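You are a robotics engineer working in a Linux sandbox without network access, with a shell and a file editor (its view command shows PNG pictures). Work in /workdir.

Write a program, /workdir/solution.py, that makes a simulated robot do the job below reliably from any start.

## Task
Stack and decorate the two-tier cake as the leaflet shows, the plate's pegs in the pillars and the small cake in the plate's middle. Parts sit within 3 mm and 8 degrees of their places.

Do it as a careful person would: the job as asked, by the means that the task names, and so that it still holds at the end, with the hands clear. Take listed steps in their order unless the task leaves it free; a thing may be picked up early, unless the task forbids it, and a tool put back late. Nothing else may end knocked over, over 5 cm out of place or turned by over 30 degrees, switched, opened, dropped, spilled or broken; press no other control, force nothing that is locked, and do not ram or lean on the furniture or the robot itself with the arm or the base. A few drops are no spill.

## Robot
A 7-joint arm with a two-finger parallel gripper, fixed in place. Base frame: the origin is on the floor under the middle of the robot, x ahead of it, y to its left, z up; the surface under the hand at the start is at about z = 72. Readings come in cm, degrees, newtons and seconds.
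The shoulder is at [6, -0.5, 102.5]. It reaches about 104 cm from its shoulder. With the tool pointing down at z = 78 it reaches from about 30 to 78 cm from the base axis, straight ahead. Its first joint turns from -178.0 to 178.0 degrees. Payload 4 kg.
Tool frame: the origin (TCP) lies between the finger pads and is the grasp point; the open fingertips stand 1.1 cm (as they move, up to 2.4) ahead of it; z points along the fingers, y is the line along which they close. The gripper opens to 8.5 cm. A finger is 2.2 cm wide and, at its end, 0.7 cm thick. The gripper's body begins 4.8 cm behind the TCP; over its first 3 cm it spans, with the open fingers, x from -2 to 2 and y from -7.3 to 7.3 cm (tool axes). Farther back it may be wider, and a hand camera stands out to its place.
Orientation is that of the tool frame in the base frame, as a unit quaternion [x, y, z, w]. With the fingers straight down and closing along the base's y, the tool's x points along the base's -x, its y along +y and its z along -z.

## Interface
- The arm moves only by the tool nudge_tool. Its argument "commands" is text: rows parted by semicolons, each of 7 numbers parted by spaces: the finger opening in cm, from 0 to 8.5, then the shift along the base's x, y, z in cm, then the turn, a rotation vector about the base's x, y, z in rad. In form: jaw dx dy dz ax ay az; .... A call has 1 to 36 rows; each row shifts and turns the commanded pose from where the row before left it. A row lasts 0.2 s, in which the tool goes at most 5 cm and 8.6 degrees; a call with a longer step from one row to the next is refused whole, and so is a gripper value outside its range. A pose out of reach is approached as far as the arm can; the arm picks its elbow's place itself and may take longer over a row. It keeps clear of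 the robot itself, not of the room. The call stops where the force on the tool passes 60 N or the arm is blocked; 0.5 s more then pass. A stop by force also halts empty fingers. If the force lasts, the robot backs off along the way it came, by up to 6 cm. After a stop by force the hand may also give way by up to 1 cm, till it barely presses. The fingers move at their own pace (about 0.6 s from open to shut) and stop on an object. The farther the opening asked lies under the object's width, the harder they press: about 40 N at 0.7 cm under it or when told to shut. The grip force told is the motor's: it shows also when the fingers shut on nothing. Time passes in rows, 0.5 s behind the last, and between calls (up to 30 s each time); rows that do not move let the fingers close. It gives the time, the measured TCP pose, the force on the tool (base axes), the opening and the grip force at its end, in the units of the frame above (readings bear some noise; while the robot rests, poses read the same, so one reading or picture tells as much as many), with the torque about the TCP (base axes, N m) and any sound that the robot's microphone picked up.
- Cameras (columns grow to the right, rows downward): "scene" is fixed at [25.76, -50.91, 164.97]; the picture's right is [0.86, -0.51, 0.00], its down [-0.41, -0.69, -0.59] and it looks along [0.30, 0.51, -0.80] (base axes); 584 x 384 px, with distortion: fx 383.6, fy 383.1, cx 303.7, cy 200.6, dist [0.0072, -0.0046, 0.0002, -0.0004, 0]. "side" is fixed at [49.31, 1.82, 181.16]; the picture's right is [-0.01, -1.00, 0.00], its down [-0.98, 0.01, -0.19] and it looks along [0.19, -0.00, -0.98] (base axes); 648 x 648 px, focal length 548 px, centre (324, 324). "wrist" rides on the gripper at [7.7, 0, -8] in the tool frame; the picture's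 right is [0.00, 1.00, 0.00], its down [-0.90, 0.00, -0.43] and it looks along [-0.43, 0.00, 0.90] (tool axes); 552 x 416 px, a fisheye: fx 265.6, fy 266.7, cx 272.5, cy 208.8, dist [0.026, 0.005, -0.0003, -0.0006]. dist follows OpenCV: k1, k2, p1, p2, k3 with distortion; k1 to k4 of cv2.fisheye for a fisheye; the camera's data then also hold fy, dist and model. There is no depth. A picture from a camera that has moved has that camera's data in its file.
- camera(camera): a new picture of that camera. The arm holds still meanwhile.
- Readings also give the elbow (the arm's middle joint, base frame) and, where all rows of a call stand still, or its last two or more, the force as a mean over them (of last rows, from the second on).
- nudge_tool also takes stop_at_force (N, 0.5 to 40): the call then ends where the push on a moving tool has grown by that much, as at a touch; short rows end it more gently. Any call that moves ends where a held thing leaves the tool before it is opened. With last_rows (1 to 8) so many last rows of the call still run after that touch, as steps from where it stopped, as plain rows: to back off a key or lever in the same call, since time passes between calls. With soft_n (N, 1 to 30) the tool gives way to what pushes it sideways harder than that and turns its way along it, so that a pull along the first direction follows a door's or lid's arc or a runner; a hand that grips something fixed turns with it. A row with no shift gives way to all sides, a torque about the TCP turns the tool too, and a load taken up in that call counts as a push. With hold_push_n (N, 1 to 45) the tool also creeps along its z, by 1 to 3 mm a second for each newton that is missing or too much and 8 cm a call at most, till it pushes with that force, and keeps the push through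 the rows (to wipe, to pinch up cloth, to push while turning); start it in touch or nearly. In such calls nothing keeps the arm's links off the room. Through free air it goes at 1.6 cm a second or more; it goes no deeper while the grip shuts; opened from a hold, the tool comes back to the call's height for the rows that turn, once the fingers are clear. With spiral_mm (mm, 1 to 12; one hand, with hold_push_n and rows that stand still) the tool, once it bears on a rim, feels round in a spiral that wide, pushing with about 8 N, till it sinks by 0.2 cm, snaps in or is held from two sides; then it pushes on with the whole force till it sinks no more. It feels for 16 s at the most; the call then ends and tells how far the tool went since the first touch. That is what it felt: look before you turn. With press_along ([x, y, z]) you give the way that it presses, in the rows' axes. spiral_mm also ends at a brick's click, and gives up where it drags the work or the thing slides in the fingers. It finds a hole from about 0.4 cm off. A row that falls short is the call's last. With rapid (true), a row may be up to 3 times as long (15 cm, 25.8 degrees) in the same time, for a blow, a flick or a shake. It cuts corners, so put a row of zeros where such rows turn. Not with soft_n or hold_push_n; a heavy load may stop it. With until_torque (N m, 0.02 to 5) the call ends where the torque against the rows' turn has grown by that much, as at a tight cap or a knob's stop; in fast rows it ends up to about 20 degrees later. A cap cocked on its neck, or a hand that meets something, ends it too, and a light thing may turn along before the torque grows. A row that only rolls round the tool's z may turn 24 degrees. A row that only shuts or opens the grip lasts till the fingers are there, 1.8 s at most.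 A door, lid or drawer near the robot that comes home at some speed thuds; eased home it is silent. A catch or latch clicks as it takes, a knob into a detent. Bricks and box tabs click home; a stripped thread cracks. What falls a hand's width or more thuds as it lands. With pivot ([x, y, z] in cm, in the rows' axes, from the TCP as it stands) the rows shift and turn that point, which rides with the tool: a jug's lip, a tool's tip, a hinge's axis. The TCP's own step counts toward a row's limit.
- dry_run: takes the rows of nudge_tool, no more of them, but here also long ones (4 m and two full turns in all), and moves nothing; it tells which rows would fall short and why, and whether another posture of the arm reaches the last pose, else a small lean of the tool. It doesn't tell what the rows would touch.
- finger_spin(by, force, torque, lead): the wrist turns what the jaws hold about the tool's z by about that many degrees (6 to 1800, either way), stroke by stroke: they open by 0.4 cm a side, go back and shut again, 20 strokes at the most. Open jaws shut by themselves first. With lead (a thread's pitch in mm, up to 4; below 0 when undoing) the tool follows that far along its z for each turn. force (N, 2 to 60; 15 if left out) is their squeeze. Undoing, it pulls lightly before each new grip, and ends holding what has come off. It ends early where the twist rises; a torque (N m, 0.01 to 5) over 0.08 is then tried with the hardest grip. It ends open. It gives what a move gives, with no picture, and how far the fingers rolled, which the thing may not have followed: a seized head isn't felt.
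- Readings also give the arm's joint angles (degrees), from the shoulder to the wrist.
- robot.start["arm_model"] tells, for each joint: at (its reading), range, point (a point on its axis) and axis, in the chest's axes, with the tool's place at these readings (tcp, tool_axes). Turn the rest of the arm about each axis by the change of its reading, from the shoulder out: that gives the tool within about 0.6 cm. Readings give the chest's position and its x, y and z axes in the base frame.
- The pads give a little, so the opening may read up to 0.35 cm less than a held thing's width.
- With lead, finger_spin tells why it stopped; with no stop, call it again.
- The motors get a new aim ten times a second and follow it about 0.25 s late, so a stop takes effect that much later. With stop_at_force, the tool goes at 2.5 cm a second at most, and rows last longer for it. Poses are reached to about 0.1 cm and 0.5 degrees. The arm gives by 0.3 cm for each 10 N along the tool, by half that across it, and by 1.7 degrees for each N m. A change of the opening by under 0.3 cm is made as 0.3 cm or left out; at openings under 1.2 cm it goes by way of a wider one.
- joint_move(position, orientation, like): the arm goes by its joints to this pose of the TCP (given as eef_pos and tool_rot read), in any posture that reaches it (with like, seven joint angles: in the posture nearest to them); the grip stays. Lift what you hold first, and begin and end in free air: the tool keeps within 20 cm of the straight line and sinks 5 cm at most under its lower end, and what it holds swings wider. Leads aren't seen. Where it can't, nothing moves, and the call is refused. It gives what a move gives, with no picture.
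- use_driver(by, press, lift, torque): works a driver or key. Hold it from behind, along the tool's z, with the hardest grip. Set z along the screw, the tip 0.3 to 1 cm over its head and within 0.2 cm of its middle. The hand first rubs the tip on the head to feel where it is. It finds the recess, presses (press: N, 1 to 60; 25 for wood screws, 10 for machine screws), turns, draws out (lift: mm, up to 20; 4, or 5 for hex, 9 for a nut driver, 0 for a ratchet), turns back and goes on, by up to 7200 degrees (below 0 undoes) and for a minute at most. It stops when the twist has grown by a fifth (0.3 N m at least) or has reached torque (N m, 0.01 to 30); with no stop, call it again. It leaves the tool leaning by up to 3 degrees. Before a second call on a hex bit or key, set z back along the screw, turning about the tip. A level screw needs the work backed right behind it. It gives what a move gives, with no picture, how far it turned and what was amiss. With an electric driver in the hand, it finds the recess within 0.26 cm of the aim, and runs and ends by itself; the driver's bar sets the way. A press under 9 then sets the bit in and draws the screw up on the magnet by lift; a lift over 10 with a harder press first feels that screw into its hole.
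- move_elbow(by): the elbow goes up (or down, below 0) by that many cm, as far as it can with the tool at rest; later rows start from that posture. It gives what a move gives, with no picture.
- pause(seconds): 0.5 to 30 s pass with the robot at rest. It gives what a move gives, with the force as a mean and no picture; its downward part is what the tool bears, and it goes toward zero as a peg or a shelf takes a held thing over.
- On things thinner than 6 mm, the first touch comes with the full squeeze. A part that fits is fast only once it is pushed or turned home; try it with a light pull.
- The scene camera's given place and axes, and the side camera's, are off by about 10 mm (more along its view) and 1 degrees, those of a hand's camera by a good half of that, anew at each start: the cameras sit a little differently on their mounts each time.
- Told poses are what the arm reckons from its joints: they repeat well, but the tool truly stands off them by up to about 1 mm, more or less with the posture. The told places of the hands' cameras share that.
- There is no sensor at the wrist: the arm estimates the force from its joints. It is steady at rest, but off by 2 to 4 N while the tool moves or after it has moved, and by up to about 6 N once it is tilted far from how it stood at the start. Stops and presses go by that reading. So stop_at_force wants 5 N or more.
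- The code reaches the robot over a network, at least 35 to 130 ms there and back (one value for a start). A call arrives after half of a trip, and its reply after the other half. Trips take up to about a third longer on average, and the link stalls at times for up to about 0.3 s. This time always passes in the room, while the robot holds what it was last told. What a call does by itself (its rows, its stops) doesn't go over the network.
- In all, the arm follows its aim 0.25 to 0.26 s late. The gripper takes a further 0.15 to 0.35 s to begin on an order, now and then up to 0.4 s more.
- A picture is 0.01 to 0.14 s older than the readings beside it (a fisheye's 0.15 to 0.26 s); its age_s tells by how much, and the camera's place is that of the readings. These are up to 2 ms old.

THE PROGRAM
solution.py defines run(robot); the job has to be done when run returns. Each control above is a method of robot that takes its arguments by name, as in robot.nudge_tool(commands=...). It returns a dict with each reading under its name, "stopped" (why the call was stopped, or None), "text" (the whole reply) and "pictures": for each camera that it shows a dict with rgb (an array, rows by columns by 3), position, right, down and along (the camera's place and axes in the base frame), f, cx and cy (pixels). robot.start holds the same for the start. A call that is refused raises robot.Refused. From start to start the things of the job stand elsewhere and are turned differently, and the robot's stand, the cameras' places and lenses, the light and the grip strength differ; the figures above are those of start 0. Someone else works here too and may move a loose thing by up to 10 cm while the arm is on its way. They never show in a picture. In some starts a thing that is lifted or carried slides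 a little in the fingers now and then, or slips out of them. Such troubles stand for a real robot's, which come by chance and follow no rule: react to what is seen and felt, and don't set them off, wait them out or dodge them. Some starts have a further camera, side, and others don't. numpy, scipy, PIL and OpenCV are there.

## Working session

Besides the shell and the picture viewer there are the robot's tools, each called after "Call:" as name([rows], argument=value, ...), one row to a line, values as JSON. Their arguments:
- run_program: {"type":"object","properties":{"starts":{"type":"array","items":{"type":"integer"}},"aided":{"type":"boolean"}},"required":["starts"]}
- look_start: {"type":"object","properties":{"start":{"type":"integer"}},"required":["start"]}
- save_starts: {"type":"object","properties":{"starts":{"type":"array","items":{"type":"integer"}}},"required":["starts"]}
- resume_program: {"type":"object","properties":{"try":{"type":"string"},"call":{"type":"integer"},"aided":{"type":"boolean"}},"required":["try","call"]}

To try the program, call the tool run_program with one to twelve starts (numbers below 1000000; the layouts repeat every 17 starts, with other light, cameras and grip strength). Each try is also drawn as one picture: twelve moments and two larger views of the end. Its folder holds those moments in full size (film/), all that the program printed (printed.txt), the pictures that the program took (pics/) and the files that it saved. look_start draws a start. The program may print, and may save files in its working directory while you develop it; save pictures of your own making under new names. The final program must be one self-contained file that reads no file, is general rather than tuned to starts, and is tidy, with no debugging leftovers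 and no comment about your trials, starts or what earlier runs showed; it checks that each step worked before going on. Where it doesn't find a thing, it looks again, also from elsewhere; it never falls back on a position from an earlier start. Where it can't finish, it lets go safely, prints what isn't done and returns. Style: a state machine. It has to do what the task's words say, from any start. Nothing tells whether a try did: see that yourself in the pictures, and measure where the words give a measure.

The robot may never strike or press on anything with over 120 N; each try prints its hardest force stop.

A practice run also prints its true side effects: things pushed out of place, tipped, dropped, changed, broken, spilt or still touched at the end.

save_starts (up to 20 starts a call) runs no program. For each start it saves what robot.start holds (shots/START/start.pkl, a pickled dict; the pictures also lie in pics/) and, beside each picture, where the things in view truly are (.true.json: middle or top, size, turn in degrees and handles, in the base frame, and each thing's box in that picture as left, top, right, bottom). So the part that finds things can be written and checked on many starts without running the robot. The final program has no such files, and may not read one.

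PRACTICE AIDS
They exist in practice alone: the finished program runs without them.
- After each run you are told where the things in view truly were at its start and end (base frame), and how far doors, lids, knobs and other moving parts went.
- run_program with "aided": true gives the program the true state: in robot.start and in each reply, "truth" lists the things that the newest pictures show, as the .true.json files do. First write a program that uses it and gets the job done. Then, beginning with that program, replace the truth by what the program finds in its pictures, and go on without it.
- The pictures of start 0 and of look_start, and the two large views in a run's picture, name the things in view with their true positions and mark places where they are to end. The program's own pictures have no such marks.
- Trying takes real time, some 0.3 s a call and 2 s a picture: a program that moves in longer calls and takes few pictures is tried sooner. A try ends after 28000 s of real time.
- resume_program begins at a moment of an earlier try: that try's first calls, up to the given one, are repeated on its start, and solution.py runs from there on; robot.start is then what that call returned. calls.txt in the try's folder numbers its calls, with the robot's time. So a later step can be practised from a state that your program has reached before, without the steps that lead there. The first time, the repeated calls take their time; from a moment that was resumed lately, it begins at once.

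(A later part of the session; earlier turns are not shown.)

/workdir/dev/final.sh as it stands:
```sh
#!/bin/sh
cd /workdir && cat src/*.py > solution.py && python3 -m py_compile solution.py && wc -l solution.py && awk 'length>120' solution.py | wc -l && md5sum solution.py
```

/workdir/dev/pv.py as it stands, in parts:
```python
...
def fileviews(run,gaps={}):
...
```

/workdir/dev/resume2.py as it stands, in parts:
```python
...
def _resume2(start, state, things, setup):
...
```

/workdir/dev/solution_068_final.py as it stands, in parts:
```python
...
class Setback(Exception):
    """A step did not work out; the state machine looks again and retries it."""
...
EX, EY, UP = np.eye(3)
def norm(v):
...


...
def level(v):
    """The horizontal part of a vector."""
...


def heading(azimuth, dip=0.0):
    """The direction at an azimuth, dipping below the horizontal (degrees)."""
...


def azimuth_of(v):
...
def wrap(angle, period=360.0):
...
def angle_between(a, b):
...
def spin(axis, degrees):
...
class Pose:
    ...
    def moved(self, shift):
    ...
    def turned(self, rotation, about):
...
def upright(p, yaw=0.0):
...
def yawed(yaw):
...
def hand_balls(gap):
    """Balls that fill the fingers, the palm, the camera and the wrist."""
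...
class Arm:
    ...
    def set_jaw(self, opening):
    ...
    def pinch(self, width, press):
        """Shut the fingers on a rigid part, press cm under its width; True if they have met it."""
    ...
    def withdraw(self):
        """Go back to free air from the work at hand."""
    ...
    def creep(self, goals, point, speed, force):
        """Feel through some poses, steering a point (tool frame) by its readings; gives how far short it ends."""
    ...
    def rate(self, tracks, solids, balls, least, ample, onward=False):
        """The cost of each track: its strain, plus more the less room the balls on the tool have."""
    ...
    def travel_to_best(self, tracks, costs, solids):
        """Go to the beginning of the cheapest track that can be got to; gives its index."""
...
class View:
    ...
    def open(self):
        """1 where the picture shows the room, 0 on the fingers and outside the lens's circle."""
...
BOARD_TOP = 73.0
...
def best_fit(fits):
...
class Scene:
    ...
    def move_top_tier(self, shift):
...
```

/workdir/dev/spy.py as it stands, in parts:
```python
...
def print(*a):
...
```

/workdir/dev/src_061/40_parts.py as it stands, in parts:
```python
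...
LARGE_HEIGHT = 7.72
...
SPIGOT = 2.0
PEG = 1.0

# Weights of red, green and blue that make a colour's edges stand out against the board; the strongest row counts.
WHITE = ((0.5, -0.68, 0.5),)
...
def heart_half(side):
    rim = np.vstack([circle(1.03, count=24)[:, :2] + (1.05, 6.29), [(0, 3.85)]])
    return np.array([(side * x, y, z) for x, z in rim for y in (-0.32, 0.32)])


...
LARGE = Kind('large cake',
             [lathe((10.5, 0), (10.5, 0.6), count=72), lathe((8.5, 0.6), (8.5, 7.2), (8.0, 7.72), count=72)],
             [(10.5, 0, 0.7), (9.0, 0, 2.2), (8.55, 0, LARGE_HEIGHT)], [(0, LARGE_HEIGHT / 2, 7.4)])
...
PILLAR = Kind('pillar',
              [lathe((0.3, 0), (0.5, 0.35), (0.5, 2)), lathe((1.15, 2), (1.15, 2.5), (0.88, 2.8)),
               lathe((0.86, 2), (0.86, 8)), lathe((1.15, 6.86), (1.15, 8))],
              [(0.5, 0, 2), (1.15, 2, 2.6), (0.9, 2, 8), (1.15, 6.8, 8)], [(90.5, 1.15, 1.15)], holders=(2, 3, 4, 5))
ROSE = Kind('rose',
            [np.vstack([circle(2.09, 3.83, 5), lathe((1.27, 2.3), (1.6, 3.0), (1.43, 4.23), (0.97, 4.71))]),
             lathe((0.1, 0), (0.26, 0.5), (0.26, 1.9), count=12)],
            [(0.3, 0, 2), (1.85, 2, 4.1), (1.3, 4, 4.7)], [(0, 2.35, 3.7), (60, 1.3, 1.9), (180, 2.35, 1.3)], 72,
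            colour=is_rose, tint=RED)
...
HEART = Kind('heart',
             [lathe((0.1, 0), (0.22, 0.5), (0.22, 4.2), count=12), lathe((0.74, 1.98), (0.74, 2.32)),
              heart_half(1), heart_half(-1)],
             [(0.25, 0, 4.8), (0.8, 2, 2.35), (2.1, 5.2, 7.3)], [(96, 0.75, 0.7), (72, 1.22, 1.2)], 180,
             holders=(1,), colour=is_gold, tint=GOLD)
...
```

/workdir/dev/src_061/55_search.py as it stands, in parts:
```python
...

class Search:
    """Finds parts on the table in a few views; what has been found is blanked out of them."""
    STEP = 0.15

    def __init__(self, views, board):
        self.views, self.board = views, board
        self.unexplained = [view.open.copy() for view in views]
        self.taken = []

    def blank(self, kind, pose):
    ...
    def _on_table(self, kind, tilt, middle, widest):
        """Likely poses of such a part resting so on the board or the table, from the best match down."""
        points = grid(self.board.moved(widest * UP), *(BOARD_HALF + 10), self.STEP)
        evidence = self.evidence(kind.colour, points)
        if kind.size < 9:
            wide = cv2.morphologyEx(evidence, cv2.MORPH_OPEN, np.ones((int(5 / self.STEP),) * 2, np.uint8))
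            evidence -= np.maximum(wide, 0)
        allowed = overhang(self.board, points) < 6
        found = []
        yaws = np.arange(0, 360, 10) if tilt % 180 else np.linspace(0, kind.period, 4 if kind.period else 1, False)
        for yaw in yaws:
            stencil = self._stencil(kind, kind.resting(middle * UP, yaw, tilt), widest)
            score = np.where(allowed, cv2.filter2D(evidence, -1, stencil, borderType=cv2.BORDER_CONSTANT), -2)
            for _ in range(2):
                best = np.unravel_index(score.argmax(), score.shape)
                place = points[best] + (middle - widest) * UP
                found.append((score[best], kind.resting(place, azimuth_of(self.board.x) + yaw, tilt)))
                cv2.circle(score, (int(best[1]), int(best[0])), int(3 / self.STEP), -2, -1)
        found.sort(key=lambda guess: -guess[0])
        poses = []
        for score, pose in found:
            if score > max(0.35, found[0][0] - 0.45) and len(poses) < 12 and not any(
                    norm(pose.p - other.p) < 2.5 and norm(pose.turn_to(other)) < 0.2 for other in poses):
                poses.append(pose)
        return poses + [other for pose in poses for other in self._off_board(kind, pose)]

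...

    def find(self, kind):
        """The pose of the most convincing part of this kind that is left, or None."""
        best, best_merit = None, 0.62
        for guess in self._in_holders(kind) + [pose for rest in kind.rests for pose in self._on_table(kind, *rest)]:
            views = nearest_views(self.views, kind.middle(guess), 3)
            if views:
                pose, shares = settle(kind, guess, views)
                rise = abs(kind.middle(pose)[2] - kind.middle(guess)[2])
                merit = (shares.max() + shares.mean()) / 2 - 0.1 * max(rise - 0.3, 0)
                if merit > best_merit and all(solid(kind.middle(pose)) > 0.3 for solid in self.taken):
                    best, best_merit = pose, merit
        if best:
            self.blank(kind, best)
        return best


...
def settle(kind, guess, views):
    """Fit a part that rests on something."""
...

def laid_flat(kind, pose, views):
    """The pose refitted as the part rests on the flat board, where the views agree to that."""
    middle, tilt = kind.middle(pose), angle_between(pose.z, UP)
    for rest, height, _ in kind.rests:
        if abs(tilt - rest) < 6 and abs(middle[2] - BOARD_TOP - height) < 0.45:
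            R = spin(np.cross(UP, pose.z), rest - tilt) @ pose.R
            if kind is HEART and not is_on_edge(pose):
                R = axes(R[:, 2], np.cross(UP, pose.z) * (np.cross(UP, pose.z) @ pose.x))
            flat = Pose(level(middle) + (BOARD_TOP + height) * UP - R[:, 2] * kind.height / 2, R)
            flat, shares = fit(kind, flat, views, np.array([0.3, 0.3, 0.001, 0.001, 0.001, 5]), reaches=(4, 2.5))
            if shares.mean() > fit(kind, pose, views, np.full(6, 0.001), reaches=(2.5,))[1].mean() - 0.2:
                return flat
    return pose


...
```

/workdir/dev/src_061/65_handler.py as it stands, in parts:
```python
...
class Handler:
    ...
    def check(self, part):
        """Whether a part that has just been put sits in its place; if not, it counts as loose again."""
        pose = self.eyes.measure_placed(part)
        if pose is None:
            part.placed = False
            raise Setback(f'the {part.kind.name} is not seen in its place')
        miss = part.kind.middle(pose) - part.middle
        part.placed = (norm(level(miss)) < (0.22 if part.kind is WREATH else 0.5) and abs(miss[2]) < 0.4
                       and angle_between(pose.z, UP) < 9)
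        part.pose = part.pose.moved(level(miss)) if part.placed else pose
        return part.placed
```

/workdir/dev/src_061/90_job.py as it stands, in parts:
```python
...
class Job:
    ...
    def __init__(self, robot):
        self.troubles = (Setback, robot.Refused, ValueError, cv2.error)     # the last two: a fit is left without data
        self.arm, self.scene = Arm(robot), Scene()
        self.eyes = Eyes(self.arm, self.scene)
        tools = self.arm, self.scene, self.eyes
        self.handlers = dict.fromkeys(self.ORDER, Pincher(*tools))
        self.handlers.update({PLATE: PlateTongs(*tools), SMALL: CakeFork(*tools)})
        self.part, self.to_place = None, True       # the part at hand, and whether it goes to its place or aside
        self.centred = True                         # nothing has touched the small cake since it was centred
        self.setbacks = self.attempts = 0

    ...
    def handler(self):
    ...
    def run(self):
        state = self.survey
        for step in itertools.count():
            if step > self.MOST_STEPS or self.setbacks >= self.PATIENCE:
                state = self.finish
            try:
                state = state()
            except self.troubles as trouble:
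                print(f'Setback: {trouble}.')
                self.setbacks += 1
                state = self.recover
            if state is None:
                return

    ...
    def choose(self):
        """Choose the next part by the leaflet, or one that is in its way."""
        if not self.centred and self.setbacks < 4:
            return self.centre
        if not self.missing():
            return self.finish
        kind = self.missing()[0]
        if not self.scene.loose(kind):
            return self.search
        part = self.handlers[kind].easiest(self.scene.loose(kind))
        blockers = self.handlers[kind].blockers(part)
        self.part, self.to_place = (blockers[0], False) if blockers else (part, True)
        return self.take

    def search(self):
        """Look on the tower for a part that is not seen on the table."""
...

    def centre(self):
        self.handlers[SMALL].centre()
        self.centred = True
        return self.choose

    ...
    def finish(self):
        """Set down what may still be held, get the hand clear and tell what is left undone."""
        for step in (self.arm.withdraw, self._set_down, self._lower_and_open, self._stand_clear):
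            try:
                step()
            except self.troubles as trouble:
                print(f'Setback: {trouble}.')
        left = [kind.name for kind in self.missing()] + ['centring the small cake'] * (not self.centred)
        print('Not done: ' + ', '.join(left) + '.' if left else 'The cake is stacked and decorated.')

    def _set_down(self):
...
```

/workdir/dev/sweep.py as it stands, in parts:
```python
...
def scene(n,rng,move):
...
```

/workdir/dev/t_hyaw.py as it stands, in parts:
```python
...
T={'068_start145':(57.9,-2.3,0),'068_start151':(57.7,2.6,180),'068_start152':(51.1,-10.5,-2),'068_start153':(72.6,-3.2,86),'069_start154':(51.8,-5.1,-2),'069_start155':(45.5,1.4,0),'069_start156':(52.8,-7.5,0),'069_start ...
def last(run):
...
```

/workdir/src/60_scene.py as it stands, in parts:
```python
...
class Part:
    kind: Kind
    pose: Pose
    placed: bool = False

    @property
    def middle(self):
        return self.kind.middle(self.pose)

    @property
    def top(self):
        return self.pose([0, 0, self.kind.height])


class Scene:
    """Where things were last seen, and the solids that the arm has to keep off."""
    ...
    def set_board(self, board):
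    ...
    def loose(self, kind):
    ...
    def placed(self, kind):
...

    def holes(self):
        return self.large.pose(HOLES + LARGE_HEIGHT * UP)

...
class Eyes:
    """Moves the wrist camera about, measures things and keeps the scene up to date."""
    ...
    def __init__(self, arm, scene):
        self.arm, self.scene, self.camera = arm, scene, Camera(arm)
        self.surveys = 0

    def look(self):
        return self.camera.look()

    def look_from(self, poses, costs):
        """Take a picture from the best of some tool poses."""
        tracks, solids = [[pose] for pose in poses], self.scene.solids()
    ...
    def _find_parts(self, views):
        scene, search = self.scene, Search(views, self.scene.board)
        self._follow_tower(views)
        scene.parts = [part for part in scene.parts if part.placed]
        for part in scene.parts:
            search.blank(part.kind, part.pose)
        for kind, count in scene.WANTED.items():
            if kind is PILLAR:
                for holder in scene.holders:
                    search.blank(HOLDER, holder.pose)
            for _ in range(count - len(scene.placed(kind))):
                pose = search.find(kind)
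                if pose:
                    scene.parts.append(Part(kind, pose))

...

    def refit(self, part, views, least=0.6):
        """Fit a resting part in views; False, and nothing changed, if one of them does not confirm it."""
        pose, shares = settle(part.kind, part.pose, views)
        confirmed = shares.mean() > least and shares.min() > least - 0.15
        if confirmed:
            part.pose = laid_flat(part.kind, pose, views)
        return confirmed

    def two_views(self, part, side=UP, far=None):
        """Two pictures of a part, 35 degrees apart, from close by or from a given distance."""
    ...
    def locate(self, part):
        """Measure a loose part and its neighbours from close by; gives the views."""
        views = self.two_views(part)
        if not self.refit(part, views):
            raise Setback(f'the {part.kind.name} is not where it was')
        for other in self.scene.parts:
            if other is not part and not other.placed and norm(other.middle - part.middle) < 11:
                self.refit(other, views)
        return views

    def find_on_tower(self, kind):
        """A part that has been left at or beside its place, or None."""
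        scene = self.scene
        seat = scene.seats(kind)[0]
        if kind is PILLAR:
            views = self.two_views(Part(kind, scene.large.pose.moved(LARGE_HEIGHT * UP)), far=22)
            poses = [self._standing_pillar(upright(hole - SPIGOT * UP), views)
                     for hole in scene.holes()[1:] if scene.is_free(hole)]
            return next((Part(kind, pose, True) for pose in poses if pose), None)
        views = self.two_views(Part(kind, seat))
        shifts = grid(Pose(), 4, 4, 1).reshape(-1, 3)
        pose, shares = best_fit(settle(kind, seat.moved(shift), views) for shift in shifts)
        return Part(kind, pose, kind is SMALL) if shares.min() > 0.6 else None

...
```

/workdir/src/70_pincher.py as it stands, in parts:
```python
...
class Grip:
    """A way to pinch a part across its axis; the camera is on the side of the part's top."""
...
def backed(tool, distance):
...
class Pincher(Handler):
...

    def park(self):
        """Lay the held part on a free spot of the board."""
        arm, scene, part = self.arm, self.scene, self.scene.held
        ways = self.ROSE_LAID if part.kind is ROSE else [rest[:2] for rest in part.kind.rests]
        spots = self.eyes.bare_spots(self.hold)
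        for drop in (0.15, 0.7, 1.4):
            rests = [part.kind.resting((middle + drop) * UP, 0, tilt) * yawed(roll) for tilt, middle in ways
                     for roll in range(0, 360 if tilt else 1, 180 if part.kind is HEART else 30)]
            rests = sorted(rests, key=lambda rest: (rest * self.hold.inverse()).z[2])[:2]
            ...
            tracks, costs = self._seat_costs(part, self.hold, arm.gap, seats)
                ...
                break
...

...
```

```bash
cd /workdir && cp -r src dev/src_068 && python3 - <<'EOF'
def sub(p,a,b):
    s=open(p).read(); assert s.count(a)==1,(p,a,s.count(a)); open(p,'w').write(s.replace(a,b))
# ---- propped parts
sub('src/55_search.py','''    def find(self, kind):
        """The pose of the most convincing part of this kind that is left, or None."""
        best, best_merit = None, 0.62
''','''    def find(self, kind, least=CLEAR_SHARE):
        """The pose of the most convincing part of this kind that is left, or None."""
        best, best_merit = None, least + 0.02
''')
sub('src/55_search.py','''class Search:
''','''CLEAR_SHARE, FAINT_SHARE = 0.6, 0.4     # how much of a part's outline shows on the board, and against another part


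class Search:
''')
sub('src/55_search.py','''def laid_flat(kind, pose, views):
''','''def propped(kind, pose, views):
    """The best fit, however turned, of a part near a pose that may lean on something."""
    bulk, hinge = pose(np.vstack(kind.pieces).mean(0)), heading(azimuth_of(pose.z) + 90)
    turns = itertools.product(range(0, 360, 30), (0, 15, -15, 30, -30, 60, -60, 90, -90), {0, kind.period / 2})
    guesses = [pose.turned(spin(UP, yaw) @ spin(hinge, tilt), bulk) * yawed(roll) for yaw, tilt, roll in turns]
    return max((settle(kind, guess, views) for guess in guesses), key=lambda result: result[1].mean())[0]


def laid_flat(kind, pose, views):
''')
sub('src/60_scene.py','''        self.surveys = 0

''','''        self.surveys = 0
        self.lenient = False    # whether a faint outline will do for a small part

    def _least_share(self, kind):
        return FAINT_SHARE if self.lenient and kind.size < 9 else CLEAR_SHARE

''')
sub('src/60_scene.py','pose = search.find(kind)\n','pose = search.find(kind, self._least_share(kind))\n')
sub('src/60_scene.py','''    def refit(self, part, views, least=0.6):
        """Fit a resting part in views; False, and nothing changed, if one of them does not confirm it."""
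        pose, shares = settle(part.kind, part.pose, views)
''','''    def refit(self, part, views):
        """Fit a resting part in views; False, and nothing changed, if one of them does not confirm it."""
        pose, shares = settle(part.kind, part.pose, views)
        least = self._least_share(part.kind)
''')
sub('src/60_scene.py','''        views = self.two_views(part)
        if not self.refit(part, views):
''','''        views = self.two_views(part)
        if part.kind.size < 9 and settle(part.kind, part.pose, views)[1].mean() < CLEAR_SHARE:
            part.pose = propped(part.kind, part.pose, views)
        if not self.refit(part, views):
''')
sub('src/60_scene.py','if shares.min() > 0.6 else None','if shares.min() > self._least_share(kind) else None')
# ---- the heart's turn
sub('src/60_scene.py','''    placed: bool = False

''','''    placed: bool = False
    twist: float = 0.0      # by how many degrees a placed part was seen turned from its pose

''')
sub('src/60_scene.py','''                pose, shares = settle(part.kind, part.pose, views)
                pose = pose if''','''                twists = (0, 20, -20, 40, -40) if part.kind is HEART else (0,)
                pose, shares = best_fit(settle(part.kind, part.pose * yawed(twist), views) for twist in twists)
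                pose = pose if''')
sub('src/60_scene.py','''    def holes(self):
''','''    def heart_is_askew(self):
        return any(abs(heart.twist) > 4.5 for heart in self.placed(HEART))

    def holes(self):
''')
sub('src/65_handler.py','''        part.pose = part.pose.moved(level(miss)) if part.placed else pose
''','''        part.twist = wrap(azimuth_of(pose.x) - azimuth_of(part.pose.x), 180)
        part.pose = part.pose.moved(level(miss)) if part.placed else pose
''')
sub('src/70_pincher.py','''    def park(self):
''','''    def square(self, heart):
        """Turn the heart in its hole by shutting the fingers on its faces."""
        arm, solids, opening = self.arm, self.scene.solids(), 4.5
        tools = [heart.pose * Grip(6.4, slant, HEART_THICKNESS).pose(turn) for slant in (90, 60) for turn in (0, 180)]
        tracks = [[backed(tool, 6), tool] for tool in tools]
        arm.set_jaw(opening)
        tool = tools[arm.travel_to_best(tracks, arm.rate(tracks, solids, hand_balls(opening), 0.3, 1.5), solids)]
        if arm.creep([backed(tool, left) for left in (2.5, 0.5, 0)], (0, 0, 0), 2.5, 9) > 0.3:
            raise Setback('the fingers met something beside the heart')
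        met = arm.pinch(HEART_THICKNESS, 0.3)
        arm.set_jaw(opening)
        arm.withdraw()
        if not met:
            raise Setback('the fingers missed the heart')

    def park(self):
''')
sub('src/40_parts.py','PEG = 1.0\n','PEG = 1.0\nHEART_THICKNESS = 0.64\n')
sub('src/40_parts.py','for y in (-0.32, 0.32)])','for y in (-HEART_THICKNESS / 2, HEART_THICKNESS / 2)])')
sub('src/90_job.py','self.setbacks = self.attempts = 0','self.setbacks = self.attempts = self.squarings = 0')
sub('src/90_job.py','''                state = self.finish
            try:
''','''                state = self.finish
            self.eyes.lenient = self.setbacks >= 4
            try:
''')
sub('src/90_job.py','''        if not self.centred and self.setbacks < 4:
''','''        if self.scene.heart_is_askew() and self.squarings < 3:
            return self.square
        if not self.centred and self.setbacks < 4:
''')
sub('src/90_job.py','''    def centre(self):
''','''    def square(self):
        self.squarings += 1
        self.centred = False
        self.handler.square(self.part)
        return self.check

    def centre(self):
''')
sub('src/90_job.py','''(not self.centred)
        print(''','''(not self.centred)
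        left += ['squaring the heart'] * self.scene.heart_is_askew()
        print(''')
EOF
cat src/*.py > /tmp/s.py && python3 -m py_compile /tmp/s.py && awk 'length>120' /tmp/s.py; grep -n "refit(" src/*.py; grep -n "def lib" -A8 dev/ds.py
cat > dev/t_hyaw2.py <<'EOF'
import sys; sys.path.insert(0,'/workdir/dev')
from t_hyaw import *
for run,(x,y,t) in T.items():
    V,z,yaw=last(run); c=np.array([x,y,94.1])
    k=max(i for i,v in enumerate(V) if 25<angle_between(v.pose.p-c,UP)<50 and 16<norm(v.pose.p-c)<23 and i<len(V)-2 and i>0 and 16<norm(V[i-1].pose.p-c)<23)-1 if run[-3:] in('151','152','158') and 0 else len(V)-4
    seat=upright((x,y,z+9.75),yaw+90*round((t-yaw)/90))
    R=[settle(HEART,seat*yawed(tw),V[k:k+2]) for tw in (0,20,-20,40,-40)]
    p,sh=best_fit(R)
    print(run,f'true {wrap(t-yaw,90):.1f} got {wrap(azimuth_of(p.x)-azimuth_of(seat.x),180):.1f}',sh.round(2),[(round(wrap(azimuth_of(p.x)-azimuth_of(seat.x),180)),round(float(s.min()),2)) for p,s in R])
V,board,top=fileviews('069_start157',{i:2.8 for i in range(25,200)})
def desc(p): return f'mid {ROSE.middle(p).round(1)} tilt {angle_between(p.z,UP):.0f} az {azimuth_of(p.z):.0f}'
for a in (25,31,39,47,53,61):
    sc=Scene(); sc.set_board(board); sc.large=Part(LARGE,top.moved(-LARGE_HEIGHT*UP),True); sc.parts=[sc.large]; sc.unseen=[]
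    e=Eyes(None,sc); e.lenient=True; e._find_parts(V[a:a+6]); e.two_views=lambda *a,**k:V[45:47]
    r=sc.loose(ROSE)[0]; s=desc(r.pose); t=time.time()
    try: e.locate(r); print(a,s,'->',desc(r.pose),settle(ROSE,r.pose,V[45:47])[1].round(2),round(time.time()-t,1),[p.middle.round(1).tolist() for p in sc.loose(PILLAR) if p.middle[0]<55])
    except Setback as x: print(a,s,x,desc(r.pose))
EOF
python3 dev/t_hyaw2.py
```

```text
src/60_scene.py:244:    def refit(self, part, views):
src/60_scene.py:264:        if not self.refit(part, views):
src/60_scene.py:268:                self.refit(other, views)
src/65_handler.py:40:        if not self.eyes.refit(part, views + [self.eyes.look()]) or norm(part.middle - before) > 0.6:
7:def lib(extra=()):
8-    import types; m=types.ModuleType('sol'); sys.modules['sol']=m; ns=m.__dict__
9-    for f in sorted(glob.glob('/workdir/src/*.py')): exec(compile(open(f).read(),f,'exec'),ns)
10-    return ns
11-def data(i):
12-    f=f'/workdir/dev/cache{i}.pkl'
13-    if not os.path.exists(f): pickle.dump(tr.shots(tr.load(RUNS[i]+'/trace.pkl')),open(f,'wb'))
14-    return pickle.load(open(f,'rb'))
15-def views(L,S,cam=None):
068_start145 true 0.0 got -0.2 [0.58 0.48] [(0, 0.48), (4, 0.38), (0, 0.46), (27, 0.22), (-29, 0.22)]
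068_start151 true 0.0 got -1.4 [0.57 0.56] [(-1, 0.52), (11, 0.32), (-1, 0.56), (34, 0.18), (-45, 0.19)]
068_start152 true -1.1 got -0.4 [0.67 0.67] [(0, 0.67), (9, 0.39), (0, 0.66), (28, 0.26), (-39, 0.24)]
068_start153 true -0.2 got -0.6 [0.8  0.75] [(-1, 0.75), (0, 0.72), (-1, 0.72), (28, 0.24), (-35, 0.21)]
069_start154 true -0.3 got 0.3 [0.68 0.66] [(0, 0.6), (0, 0.58), (0, 0.66), (24, 0.29), (-36, 0.23)]
069_start155 true -1.0 got 1.1 [0.64 0.55] [(1, 0.55), (8, 0.38), (-8, 0.34), (37, 0.21), (-32, 0.24)]
069_start156 true -0.0 got 0.5 [0.62 0.63] [(1, 0.55), (1, 0.56), (1, 0.62), (25, 0.21), (-34, 0.24)]
069_start158 true 0.4 got 1.1 [0.6  0.65] [(1, 0.6), (1, 0.58), (-8, 0.38), (35, 0.26), (-35, 0.19)]
069_start159 true 0.7 got 0.8 [0.61 0.67] [(1, 0.61), (9, 0.42), (-10, 0.42), (29, 0.27), (-21, 0.25)]
069_start160 true 9.7 got 8.4 [0.59 0.75] [(8, 0.59), (8, 0.57), (-4, 0.25), (27, 0.34), (-39, 0.23)]
25 mid [47.4 -1.7 74.4] tilt 60 az 23 -> mid [47.3 -1.2 74.7] tilt 80 az -16 [0.38 0.57] 2.1 [[46.3, 1.3, 74.2]]
31 mid [47.4 -1.  74.2] tilt 60 az -23 -> mid [47.3 -1.1 74.6] tilt 78 az -19 [0.38 0.59] 2.1 [[46.3, 1.3, 74.2]]
39 mid [48.8 -2.2 74.1] tilt 60 az 132 -> mid [48.3 -1.3 73.5] tilt 4 az -147 [0.35 0.51] 2.2 [[46.3, 1.3, 74.2]]
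47 mid [47.3 -1.3 74.5] tilt 60 az -14 -> mid [47.3 -1.3 74.9] tilt 92 az -9 [0.41 0.59] 2.2 [[46.3, 1.3, 74.2]]
53 mid [47.3 -1.2 74.2] tilt 61 az -16 -> mid [47.3 -1.2 74.7] tilt 80 az -17 [0.38 0.57] 2.2 [[46.3, 1.3, 74.2]]
61 mid [49.1 -1.9 74.1] tilt 59 az 155 -> mid [48.5 -1.8 74. ] tilt 25 az 125 [0.43 0.42] 2.4 [[46.3, 1.3, 74.2]]
```

```bash
cd /workdir && python3 - <<'EOF'
def sub(p,a,b):
    s=open(p).read(); assert s.count(a)==1,(p,a,s.count(a)); open(p,'w').write(s.replace(a,b))
sub('src/55_search.py','''    """The best fit, however turned, of a part near a pose that may lean on something."""
    bulk, hinge = pose(np.vstack(kind.pieces).mean(0)), heading(azimuth_of(pose.z) + 90)
''','''    """The best fit, however turned, of a part near a pose that may lean on something but not sink into the board."""
    corners = np.vstack(kind.pieces)
    bulk, hinge = pose(corners.mean(0)), heading(azimuth_of(pose.z) + 90)
''')
sub('src/55_search.py','''    return max((settle(kind, guess, views) for guess in guesses), key=lambda result: result[1].mean())[0]
''','''    poses, shares = zip(*(settle(kind, guess, views) for guess in guesses))
    sunk = np.array([max(BOARD_TOP - 0.2 - pose(corners)[:, 2].min(), 0) for pose in poses])
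    return poses[np.argmax(np.mean(shares, axis=1) - 0.1 * sunk)]
''')
sub('src/60_scene.py','''        if part.kind.size < 9 and settle(part.kind, part.pose, views)[1].mean() < CLEAR_SHARE:
            part.pose = propped(part.kind, part.pose, views)
''','''        for _ in range(2):
            if part.kind.size < 9 and settle(part.kind, part.pose, views)[1].mean() < CLEAR_SHARE:
                part.pose = propped(part.kind, part.pose, views)
''')
EOF
python3 dev/t_hyaw2.py | tail -6; cat dev/res.sh; cat dev/resume2.py; grep -n "camera" runs/069_start160/calls.txt | tail -9
```

```text
25 mid [47.4 -1.7 74.4] tilt 60 az 23 -> mid [47.3 -1.2 74.7] tilt 81 az -15 [0.38 0.58] 5.1 [[46.3, 1.3, 74.2]]
31 mid [47.4 -1.  74.2] tilt 60 az -23 -> mid [47.3 -1.3 74.9] tilt 92 az -9 [0.39 0.59] 4.9 [[46.3, 1.3, 74.2]]
39 mid [48.8 -2.2 74.1] tilt 60 az 132 -> mid [48.4 -2.1 75.5] tilt 140 az 105 [0.33 0.48] 4.8 [[46.3, 1.3, 74.2]]
47 mid [47.3 -1.3 74.5] tilt 60 az -14 -> mid [47.3 -1.2 74.7] tilt 81 az -16 [0.36 0.59] 5.0 [[46.3, 1.3, 74.2]]
53 mid [47.3 -1.2 74.2] tilt 61 az -16 -> mid [47.3 -1.2 74.9] tilt 93 az -10 [0.38 0.58] 4.8 [[46.3, 1.3, 74.2]]
61 mid [49.1 -1.9 74.1] tilt 59 az 155 the rose is not where it was mid [49.4 -1.2 74.1] tilt 70 az -172
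#!/bin/sh
# usage: res.sh run call
cd /workdir && echo "_resume('$1', $2)" > /tmp/res_args.py && sh dev/build.sh dev/resume.py /tmp/res_args.py


# ---- development: go on from a hand-made state
def _resume2(start, state, things, setup):
    first = _pickle.load(open(f'/workdir/shots/{start}/start.pkl', 'rb')); first = _pack(first)
    board, corr = _pickle.load(open(f'/workdir/dev/state{state}.pkl', 'rb')); init = Job.__init__
    def begin(job, robot):
        now = robot.pause(seconds=0.5); robot.start = first; robot.trace[0] = ('start', {}, first)
        init(job, robot); job.arm._read(now); job.arm.aim = job.arm.pose; job.arm.jaw = min(now['finger_gap'], 8.5)
        sc = job.scene; sc.set_board(Pose(*board)); globals()['steel_edge'] = lambda v, m, o, n: [(19.7,43.9),(21,41.5),(22.4,43.1),(19.9,44),(19.7,43.8),(19.7,40.2),(21.2,42.8),(19.7,43.1),(20.3,43.3),(19.7,44.4),(20.4,41.6),(19.7,43.4),(19.7,40.2),(20.4,41.5),(19.7,41),(19.7,44.3),(21.6,41.2)][start % 17][int(n > 30)]; sc.furnish(None); sc.unseen = []
        x, y, yaw, upto = things; top = upright((x, y, BOARD_TOP), yaw)
        sc.large = Part(LARGE, top, True); sc.parts = [sc.large]
        for kind in Job.ORDER[:upto]:
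            for _ in range(sc.WANTED[kind]): sc.parts.append(Part(kind, sc.seats(kind)[0], True))
        cam = job.eyes.camera; cam.correction = Pose(*corr); cam.doubt = 0.25
        robot.notes.append(('cal', *corr)); log('@ calibrated before')
        def once(): del job.survey; return setup(job)
        job.survey = once
    Job.__init__ = begin
821:821 1205.9 s camera
828:828 1220.5 s camera
834:834 1228.0 s camera
839:839 1233.6 s camera
843:843 1239.8 s camera
853:853 1250.8 s camera
857:857 1254.8 s camera
861:861 1258.2 s camera
866:866 1263.6 s camera
```

```bash
cd /workdir && sh dev/final.sh
```

```text
2599 solution.py
0
d1eac9cc8cee1f77302613c57c0a9390  solution.py
```

Call:
run_program(starts=[157,160])

```text
start 157: the program ran to its end; ended at 1339 s after 880 calls; force stops 0; side effects: none; picture: runs/070_start157/film.png
truly, at the start (base frame, cm): large iced cake middle [64.9, 2.2, 76.8], turned 95.0 degrees; cake pillar middle [64.6, 15.9, 74.1], turned 74.0 degrees; cake pillar middle [67.9, 21.6, 74.1], turned -25.0 degrees; cake pillar middle [71.6, 21.5, 77.2], turned -89.0 degrees; cake pillar middle [47.2, 0.9, 74.1], turned 178.0 degrees; sugar rose middle [52.0, -12.4, 75.3], turned -89.0 degrees; separator plate middle [54.7, 31.0, 73.7], turned 114.0 degrees; small iced cake middle [52.6, -24.1, 75.6], turned 60.0 degrees; sugar wreath middle [70.8, -32.1, 73.6], turned 119.0 degrees; heart topper middle [68.9, -13.0, 73.7], turned 39.0 degrees; green prep board middle [62.4, 1.8, 73.6], turned -89.0 degrees
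truly, at the end (base frame, cm): large iced cake middle [65.1, 2.4, 76.8], turned 95.0 degrees; cake pillar middle [61.4, 5.5, 82.7], turned 90.0 degrees; cake pillar middle [62.0, -1.3, 82.7], turned 93.0 degrees; cake pillar middle [68.2, 6.0, 82.7], turned -115.0 degrees; cake pillar middle [68.8, -0.7, 82.7], turned 164.0 degrees; sugar rose middle [65.0, 2.4, 81.0], turned -50.0 degrees; separator plate middle [65.0, 2.4, 86.4], turned 95.0 degrees; small iced cake middle [65.0, 2.4, 89.8], turned 73.0 degrees; sugar wreath middle [65.1, 2.3, 93.1], turned 159.0 degrees; heart topper middle [65.1, 2.4, 94.2], turned 4.0 degrees; two-tier cake leaflet middle [98.0, 13.4, 100.6], turned -88.0 degrees; green prep board middle [62.5, 2.1, 73.6], turned -89.0 degrees
truly, parts that move: pasta roller crank turns from 0 (shut) to 360 (open) degrees: -0 at the start, -0 to -0 on the way, -0 at the end; pasta roller front roll turns from 0 (shut) to 360 (open) degrees: 0 at the start, 0 to 0 on the way, 0 at the end; pasta roller back roll turns from 0 (shut) to 360 (open) degrees: -0 at the start, -0 to -0 on the way, -0 at the end; cooking apple basket slides from 0 (shut) to 250 (open) mm: 0 at the start, 0 to 0 on the way, 0 at the end
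Setback: the pillar has slid in the fingers.
Setback: the heart has slipped out.
The cake is stacked and decorated.

start 160: the program ran to its end; ended at 1691 s after 1193 calls; force stops 0; side effects: none; picture: runs/070_start160/film.png
truly, at the start (base frame, cm): large iced cake middle [59.8, 1.4, 76.8], turned -91.0 degrees; cake pillar middle [67.8, 22.7, 74.1], turned 5.0 degrees; cake pillar middle [63.5, 26.3, 74.1], turned -2.0 degrees; cake pillar middle [62.7, 33.8, 74.1], turned -55.0 degrees; cake pillar middle [69.3, 30.8, 74.1], turned 55.0 degrees; sugar rose middle [55.7, -34.4, 75.3], turned 80.0 degrees; separator plate middle [49.4, 26.7, 73.7], turned -75.0 degrees; small iced cake middle [52.9, -16.7, 75.6], turned 3.0 degrees; sugar wreath middle [70.0, -29.4, 73.6], turned 87.0 degrees; heart topper middle [66.6, -14.4, 73.7], turned 37.0 degrees
truly, at the end (base frame, cm): large iced cake middle [60.5, 1.5, 76.8], turned -90.0 degrees; cake pillar middle [57.1, 4.9, 82.7], turned 75.0 degrees; cake pillar middle [63.9, 4.9, 82.7], turned 79.0 degrees; cake pillar middle [63.9, -1.9, 82.7], turned 35.0 degrees; cake pillar middle [57.1, -1.9, 82.7], turned 156.0 degrees; sugar rose middle [60.4, 1.5, 81.0], turned 94.0 degrees; separator plate middle [60.6, 1.5, 86.4], turned -90.0 degrees; small iced cake middle [60.5, 1.6, 89.8], turned -10.0 degrees; sugar wreath middle [60.5, 1.6, 93.1], turned 87.0 degrees; heart topper middle [60.5, 1.6, 94.2], turned 179.0 degrees; green prep board middle [62.0, 1.5, 73.6], turned -90.0 degrees
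truly, parts that move: pasta roller crank turns from 0 (shut) to 360 (open) degrees: -0 at the start, -0 to -0 on the way, -0 at the end; cooking apple basket slides from 0 (shut) to 250 (open) mm: 0 at the start, 0 to 0 on the way, 0 at the end; pasta roller front roll turns from 0 (shut) to 360 (open) degrees: 0 at the start, 0 to 0 on the way, 0 at the end
Setback: the rose has slid in the fingers.
Setback: the rose has slid in the fingers.
Setback: the rose has slid in the fingers.
Setback: the pillar has slipped out.
Setback: the plate and its pegs are not seen between the fingers.
Setback: the small cake has slipped out.
The cake is stacked and decorated.
```

```bash
cd /workdir; cp solution.py dev/solution_070_final.py; cat dev/build.sh; grep -n "class Arm" -A28 src/20_arm.py; grep -n "camera" runs/069_start157/calls.txt | sed -n 22,27p
```

```text
#!/bin/sh
cd /workdir && cat src/*.py dev/spy.py dev/hooks.py "$@" > solution.py && python3 -m py_compile solution.py && wc -l solution.py
134:class Arm:
135-    """Moves the tool and keeps the latest readings."""
136-
137-    def __init__(self, robot):
138-        self.robot = robot
139-        self.kinematics = Kinematics(robot.start)
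140-        self.jaw = JAW_OPEN
141-        self.load = np.zeros((0, 4))
142-        self._read(robot.start)
143-        self.aim = self.pose
144-        self.way_out = None     # the pose in free air from which the work at hand began
145-
146-    def _read(self, reply):
147-        self.pose = Pose(reply['eef_pos'], Rotation.from_quat(reply['tool_rot']).as_matrix())
148-        self.q = np.radians(reply['joint angles'])
149-        self.gap, self.squeeze = reply['finger_gap'], reply['gripper_force']
150-        self.force = np.array(reply['contact_force'], float)
151-        self.stopped = reply['stopped']
152-
153-    def balls(self):
154-        return np.vstack([hand_balls(self.gap), self.load])
155-
156-    def rows(self, rows, **options):
157-        """Run rows of (opening, shift, turn) in one call."""
158-        text = '; '.join(' '.join(f'{value:.4f}' for value in (jaw, *shift, *turn)) for jaw, shift, turn in rows)
159-        self._read(self.robot.nudge_tool(commands=text, **options))
160-        for self.jaw, shift, turn in rows:
161-            self.aim = Pose(self.aim.p + shift, Rotation.from_rotvec(turn).as_matrix() @ self.aim.R)
162-        if self.stopped or not self.is_at(self.aim, 0.6, 3):
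98:98 143.3 s camera
102:102 150.0 s camera
109:109 165.9 s camera
126:126 194.8 s camera
130:130 198.9 s camera
134:134 203.8 s camera
```

Call:
save_starts(starts=[157,160])

```text
shots/157: start.pkl, pics/000_scene.true.json, pics/000_wrist.true.json, pics/000_side.true.json
shots/160: start.pkl, pics/000_scene.true.json, pics/000_wrist.true.json, pics/000_side.true.json
```

```bash
cd /workdir && python3 - <<'EOF'
import sys; sys.path.insert(0,'/workdir/dev')
from pv import *
for n in (157,160):
    V,board,top=fileviews(f'069_start{n}'); c=V[0].camera.correction
    pickle.dump(((board.p,board.R),(c.p,c.R)),open(f'dev/state{n}.pkl','wb')); print(top.p,azimuth_of(top.x))
EOF
cat > /tmp/a160.py <<'EOF'
def _s(job):
    job.part = job.scene.placed(HEART)[0]; job.centred = False; job.scene.move_top_tier(np.array([0.05, 0.1, 0]))
    return job.check
_resume2(160, 160, (60.1, 1.5, -0.7, 6), _s)
EOF
cat > /tmp/a157.py <<'EOF'
def _s(job):
    job.setbacks = 3; job.eyes.surveys = 2
    choose = job.choose
    job.choose = lambda: None if job.scene.placed(ROSE) else choose()
    return job.survey
_resume2(157, 157, (64.9, 2.2, 5, 0), _s)
EOF
sh dev/build.sh dev/resume2.py /tmp/a160.py
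```

```text
[64.91  2.22 80.76] 4.576403941155806
[59.74  1.43 80.74] -0.6614722637179239
2750 solution.py
```

Call:
resume_program(try="069_start160", call=853)

```text
start 160: the program ran to its end; ended at 1324 s after 54 calls; force stops 0; side effects: none; picture: runs/072_start160/film.png
truly, at the start (base frame, cm): large iced cake middle [59.8, 1.4, 76.8], turned -91.0 degrees; cake pillar middle [67.8, 22.7, 74.1], turned 5.0 degrees; cake pillar middle [63.5, 26.3, 74.1], turned -2.0 degrees; cake pillar middle [62.7, 33.8, 74.1], turned -55.0 degrees; cake pillar middle [69.3, 30.8, 74.1], turned 55.0 degrees; sugar rose middle [55.7, -34.4, 75.3], turned 80.0 degrees; separator plate middle [49.4, 26.7, 73.7], turned -75.0 degrees; small iced cake middle [52.9, -16.7, 75.6], turned 3.0 degrees; sugar wreath middle [70.0, -29.4, 73.6], turned 87.0 degrees; heart topper middle [66.6, -14.4, 73.7], turned 37.0 degrees
truly, at the end (base frame, cm): large iced cake middle [60.1, 1.5, 76.8], turned -90.0 degrees; cake pillar middle [56.8, 4.9, 82.7], turned 65.0 degrees; cake pillar middle [63.6, 4.8, 82.7], turned 79.0 degrees; cake pillar middle [63.5, -2.0, 82.7], turned 109.0 degrees; cake pillar middle [56.7, -1.9, 82.7], turned 157.0 degrees; sugar rose middle [60.1, 1.5, 81.0], turned 103.0 degrees; separator plate middle [60.1, 1.5, 86.4], turned -90.0 degrees; small iced cake middle [59.9, 1.6, 89.8], turned -11.0 degrees; sugar wreath middle [60.0, 1.6, 93.1], turned 87.0 degrees; heart topper middle [59.9, 1.6, 94.2], turned 179.0 degrees; green prep board middle [61.7, 1.5, 73.6], turned -90.0 degrees
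truly, parts that move: pasta roller crank turns from 0 (shut) to 360 (open) degrees: -0 at the start, -0 to -0 on the way, -0 at the end; cooking apple basket slides from 0 (shut) to 250 (open) mm: 0 at the start, 0 to 0 on the way, 0 at the end; pasta roller front roll turns from 0 (shut) to 360 (open) degrees: 0 at the start, 0 to 0 on the way, 0 at the end; pasta roller back roll turns from 0 (shut) to 360 (open) degrees: -0 at the start, -0 to -0 on the way, -0 at the end
The cake is stacked and decorated.
```

```bash
cd /workdir && sh dev/build.sh dev/resume2.py /tmp/a157.py
```

```text
2752 solution.py
```

Call:
resume_program(try="069_start157", call=126)

```text
start 157: the program ran to its end; ended at 221 s after 25 calls; force stops 0; side effects: none; picture: runs/073_start157/film.png
truly, at the start (base frame, cm): large iced cake middle [64.9, 2.2, 76.8], turned 95.0 degrees; cake pillar middle [64.6, 15.9, 74.1], turned 74.0 degrees; cake pillar middle [67.9, 21.6, 74.1], turned -25.0 degrees; cake pillar middle [71.6, 21.5, 77.2], turned -89.0 degrees; cake pillar middle [47.2, 0.9, 74.1], turned 178.0 degrees; sugar rose middle [52.0, -12.4, 75.3], turned -89.0 degrees; separator plate middle [54.7, 31.0, 73.7], turned 114.0 degrees; small iced cake middle [52.6, -24.1, 75.6], turned 60.0 degrees; sugar wreath middle [70.8, -32.1, 73.6], turned 119.0 degrees; heart topper middle [68.9, -13.0, 73.7], turned 39.0 degrees; green prep board middle [62.4, 1.8, 73.6], turned -89.0 degrees
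truly, at the end (base frame, cm): large iced cake middle [64.9, 2.2, 76.8], turned 95.0 degrees; cake pillar middle [64.6, 15.9, 74.1], turned 74.0 degrees; cake pillar middle [67.9, 21.6, 74.1], turned -25.0 degrees; cake pillar middle [71.6, 21.5, 77.2], turned -89.0 degrees; cake pillar middle [46.3, 1.3, 74.1], turned 171.0 degrees; sugar rose middle [47.5, -1.3, 74.9], turned -100.0 degrees; separator plate middle [54.7, 31.0, 73.7], turned 114.0 degrees; small iced cake middle [52.6, -24.1, 75.6], turned 60.0 degrees; sugar wreath middle [70.8, -32.1, 73.6], turned 119.0 degrees; heart topper middle [68.9, -13.0, 73.7], turned 39.0 degrees; sugared doughnut middle [62.8, -56.9, 88.8]; cooking apple middle [57.1, -52.4, 66.6], turned -8.0 degrees; green prep board middle [62.4, 1.8, 73.6], turned -89.0 degrees; sugared doughnut middle [72.0, -57.1, 88.8]; doughnut tray middle [67.5, -63.0, 87.8], turned -90.0 degrees; cooking apple middle [68.5, -51.7, 66.6], turned 2.0 degrees
truly, parts that move: pasta roller crank turns from 0 (shut) to 360 (open) degrees: -0 at the start, -0 to -0 on the way, -0 at the end
ile "solution.py", line 2472, in run
    state = state()
  File "solution.py", line 2660, in g
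    r = f(self, *a, **k)
  File "solution.py", line 2482, in survey
    self.eyes.survey()
    ~~~~~~~~~~~~~~~~^^
  File "solution.py", line 1372, in survey
    self._find_parts(views[-6:])
    ~~~~~~~~~~~~~~~~^^^^^^^^^^^^
  File "solution.py", line 1411, in _find_parts
    pose = search.find(kind, self._least_share(kind))
  File "solution.py", line 2659, in g
    if before: before(self, *a, **k)
               ~~~~~~^^^^^^^^^^^^^^^
TypeError: <lambda>() takes 2 positional arguments but 3 were given
```

```bash
cd /workdir && sh dev/final.sh
```

```text
2599 solution.py
0
d1eac9cc8cee1f77302613c57c0a9390  solution.py
```

```bash
cd /workdir && grep -n "Search" dev/hooks.py | cut -c1-200; sed -i '/Search/s/lambda s, kind:/lambda s, kind, *a:/; /Search/s/lambda s, r, kind:/lambda s, r, kind, *a:/' dev/hooks.py; grep -v "Search" dev/hooks.py > /tmp/hooks2.py; cat src/*.py dev/spy.py /tmp/hooks2.py dev/resume2.py /tmp/a157.py > solution.py && python3 -c "import runpy; runpy.run_path('solution.py')" && echo ok
```

```text
39:_hook(Search, 'find', before=lambda s, k: _QUIET.__setitem__(0, 1), after=lambda s, r, k: (_QUIET.__setitem__(0, 0), log('@   found', k.name, r and _err(k, r))))
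ok
```

Call:
resume_program(try="069_start157", call=126)

```text
start 157: the program ran to its end; ended at 575 s after 253 calls; force stops 0; side effects: none; picture: runs/074_start157/film.png
truly, at the start (base frame, cm): large iced cake middle [64.9, 2.2, 76.8], turned 95.0 degrees; cake pillar middle [64.6, 15.9, 74.1], turned 74.0 degrees; cake pillar middle [67.9, 21.6, 74.1], turned -25.0 degrees; cake pillar middle [71.6, 21.5, 77.2], turned -89.0 degrees; cake pillar middle [47.2, 0.9, 74.1], turned 178.0 degrees; sugar rose middle [52.0, -12.4, 75.3], turned -89.0 degrees; separator plate middle [54.7, 31.0, 73.7], turned 114.0 degrees; small iced cake middle [52.6, -24.1, 75.6], turned 60.0 degrees; sugar wreath middle [70.8, -32.1, 73.6], turned 119.0 degrees; heart topper middle [68.9, -13.0, 73.7], turned 39.0 degrees; green prep board middle [62.4, 1.8, 73.6], turned -89.0 degrees
truly, at the end (base frame, cm): large iced cake middle [64.9, 2.2, 76.8], turned 95.0 degrees; cake pillar middle [64.7, 15.9, 74.1], turned 74.0 degrees; cake pillar middle [67.9, 21.6, 74.1], turned -25.0 degrees; cake pillar middle [71.6, 21.5, 77.2], turned -89.0 degrees; cake pillar middle [46.3, 1.4, 74.1], turned 170.0 degrees; sugar rose middle [64.9, 2.2, 81.0], turned -162.0 degrees; separator plate middle [54.7, 31.0, 73.7], turned 114.0 degrees; small iced cake middle [52.6, -24.1, 75.6], turned 60.0 degrees; sugar wreath middle [70.8, -32.1, 73.6], turned 119.0 degrees; heart topper middle [68.9, -13.0, 73.7], turned 39.0 degrees; green prep board middle [62.4, 1.8, 73.6], turned -89.0 degrees; two-tier cake leaflet middle [98.0, 13.4, 100.6], turned -88.0 degrees; pasta roller crank middle [95.3, -24.5, 92.8], turned to -0.0 degrees (shut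 0.0, open 360.0)
truly, parts that move: pasta roller crank turns from 0 (shut) to 360 (open) degrees: -0 at the start, -0 to -0 on the way, -0 at the end
Setback: no rose is seen.
Setback: the rose has moved.
```

```bash
cd /workdir && sh dev/final.sh; grep -v "^ *fit\|fit " $(ls -d runs/*_start157 | tail -1)/printed.txt | cut -c1-160 | head -40
```

```text
2599 solution.py
0
d1eac9cc8cee1f77302613c57c0a9390  solution.py
Setback: no rose is seen.
Setback: the rose has moved.
```

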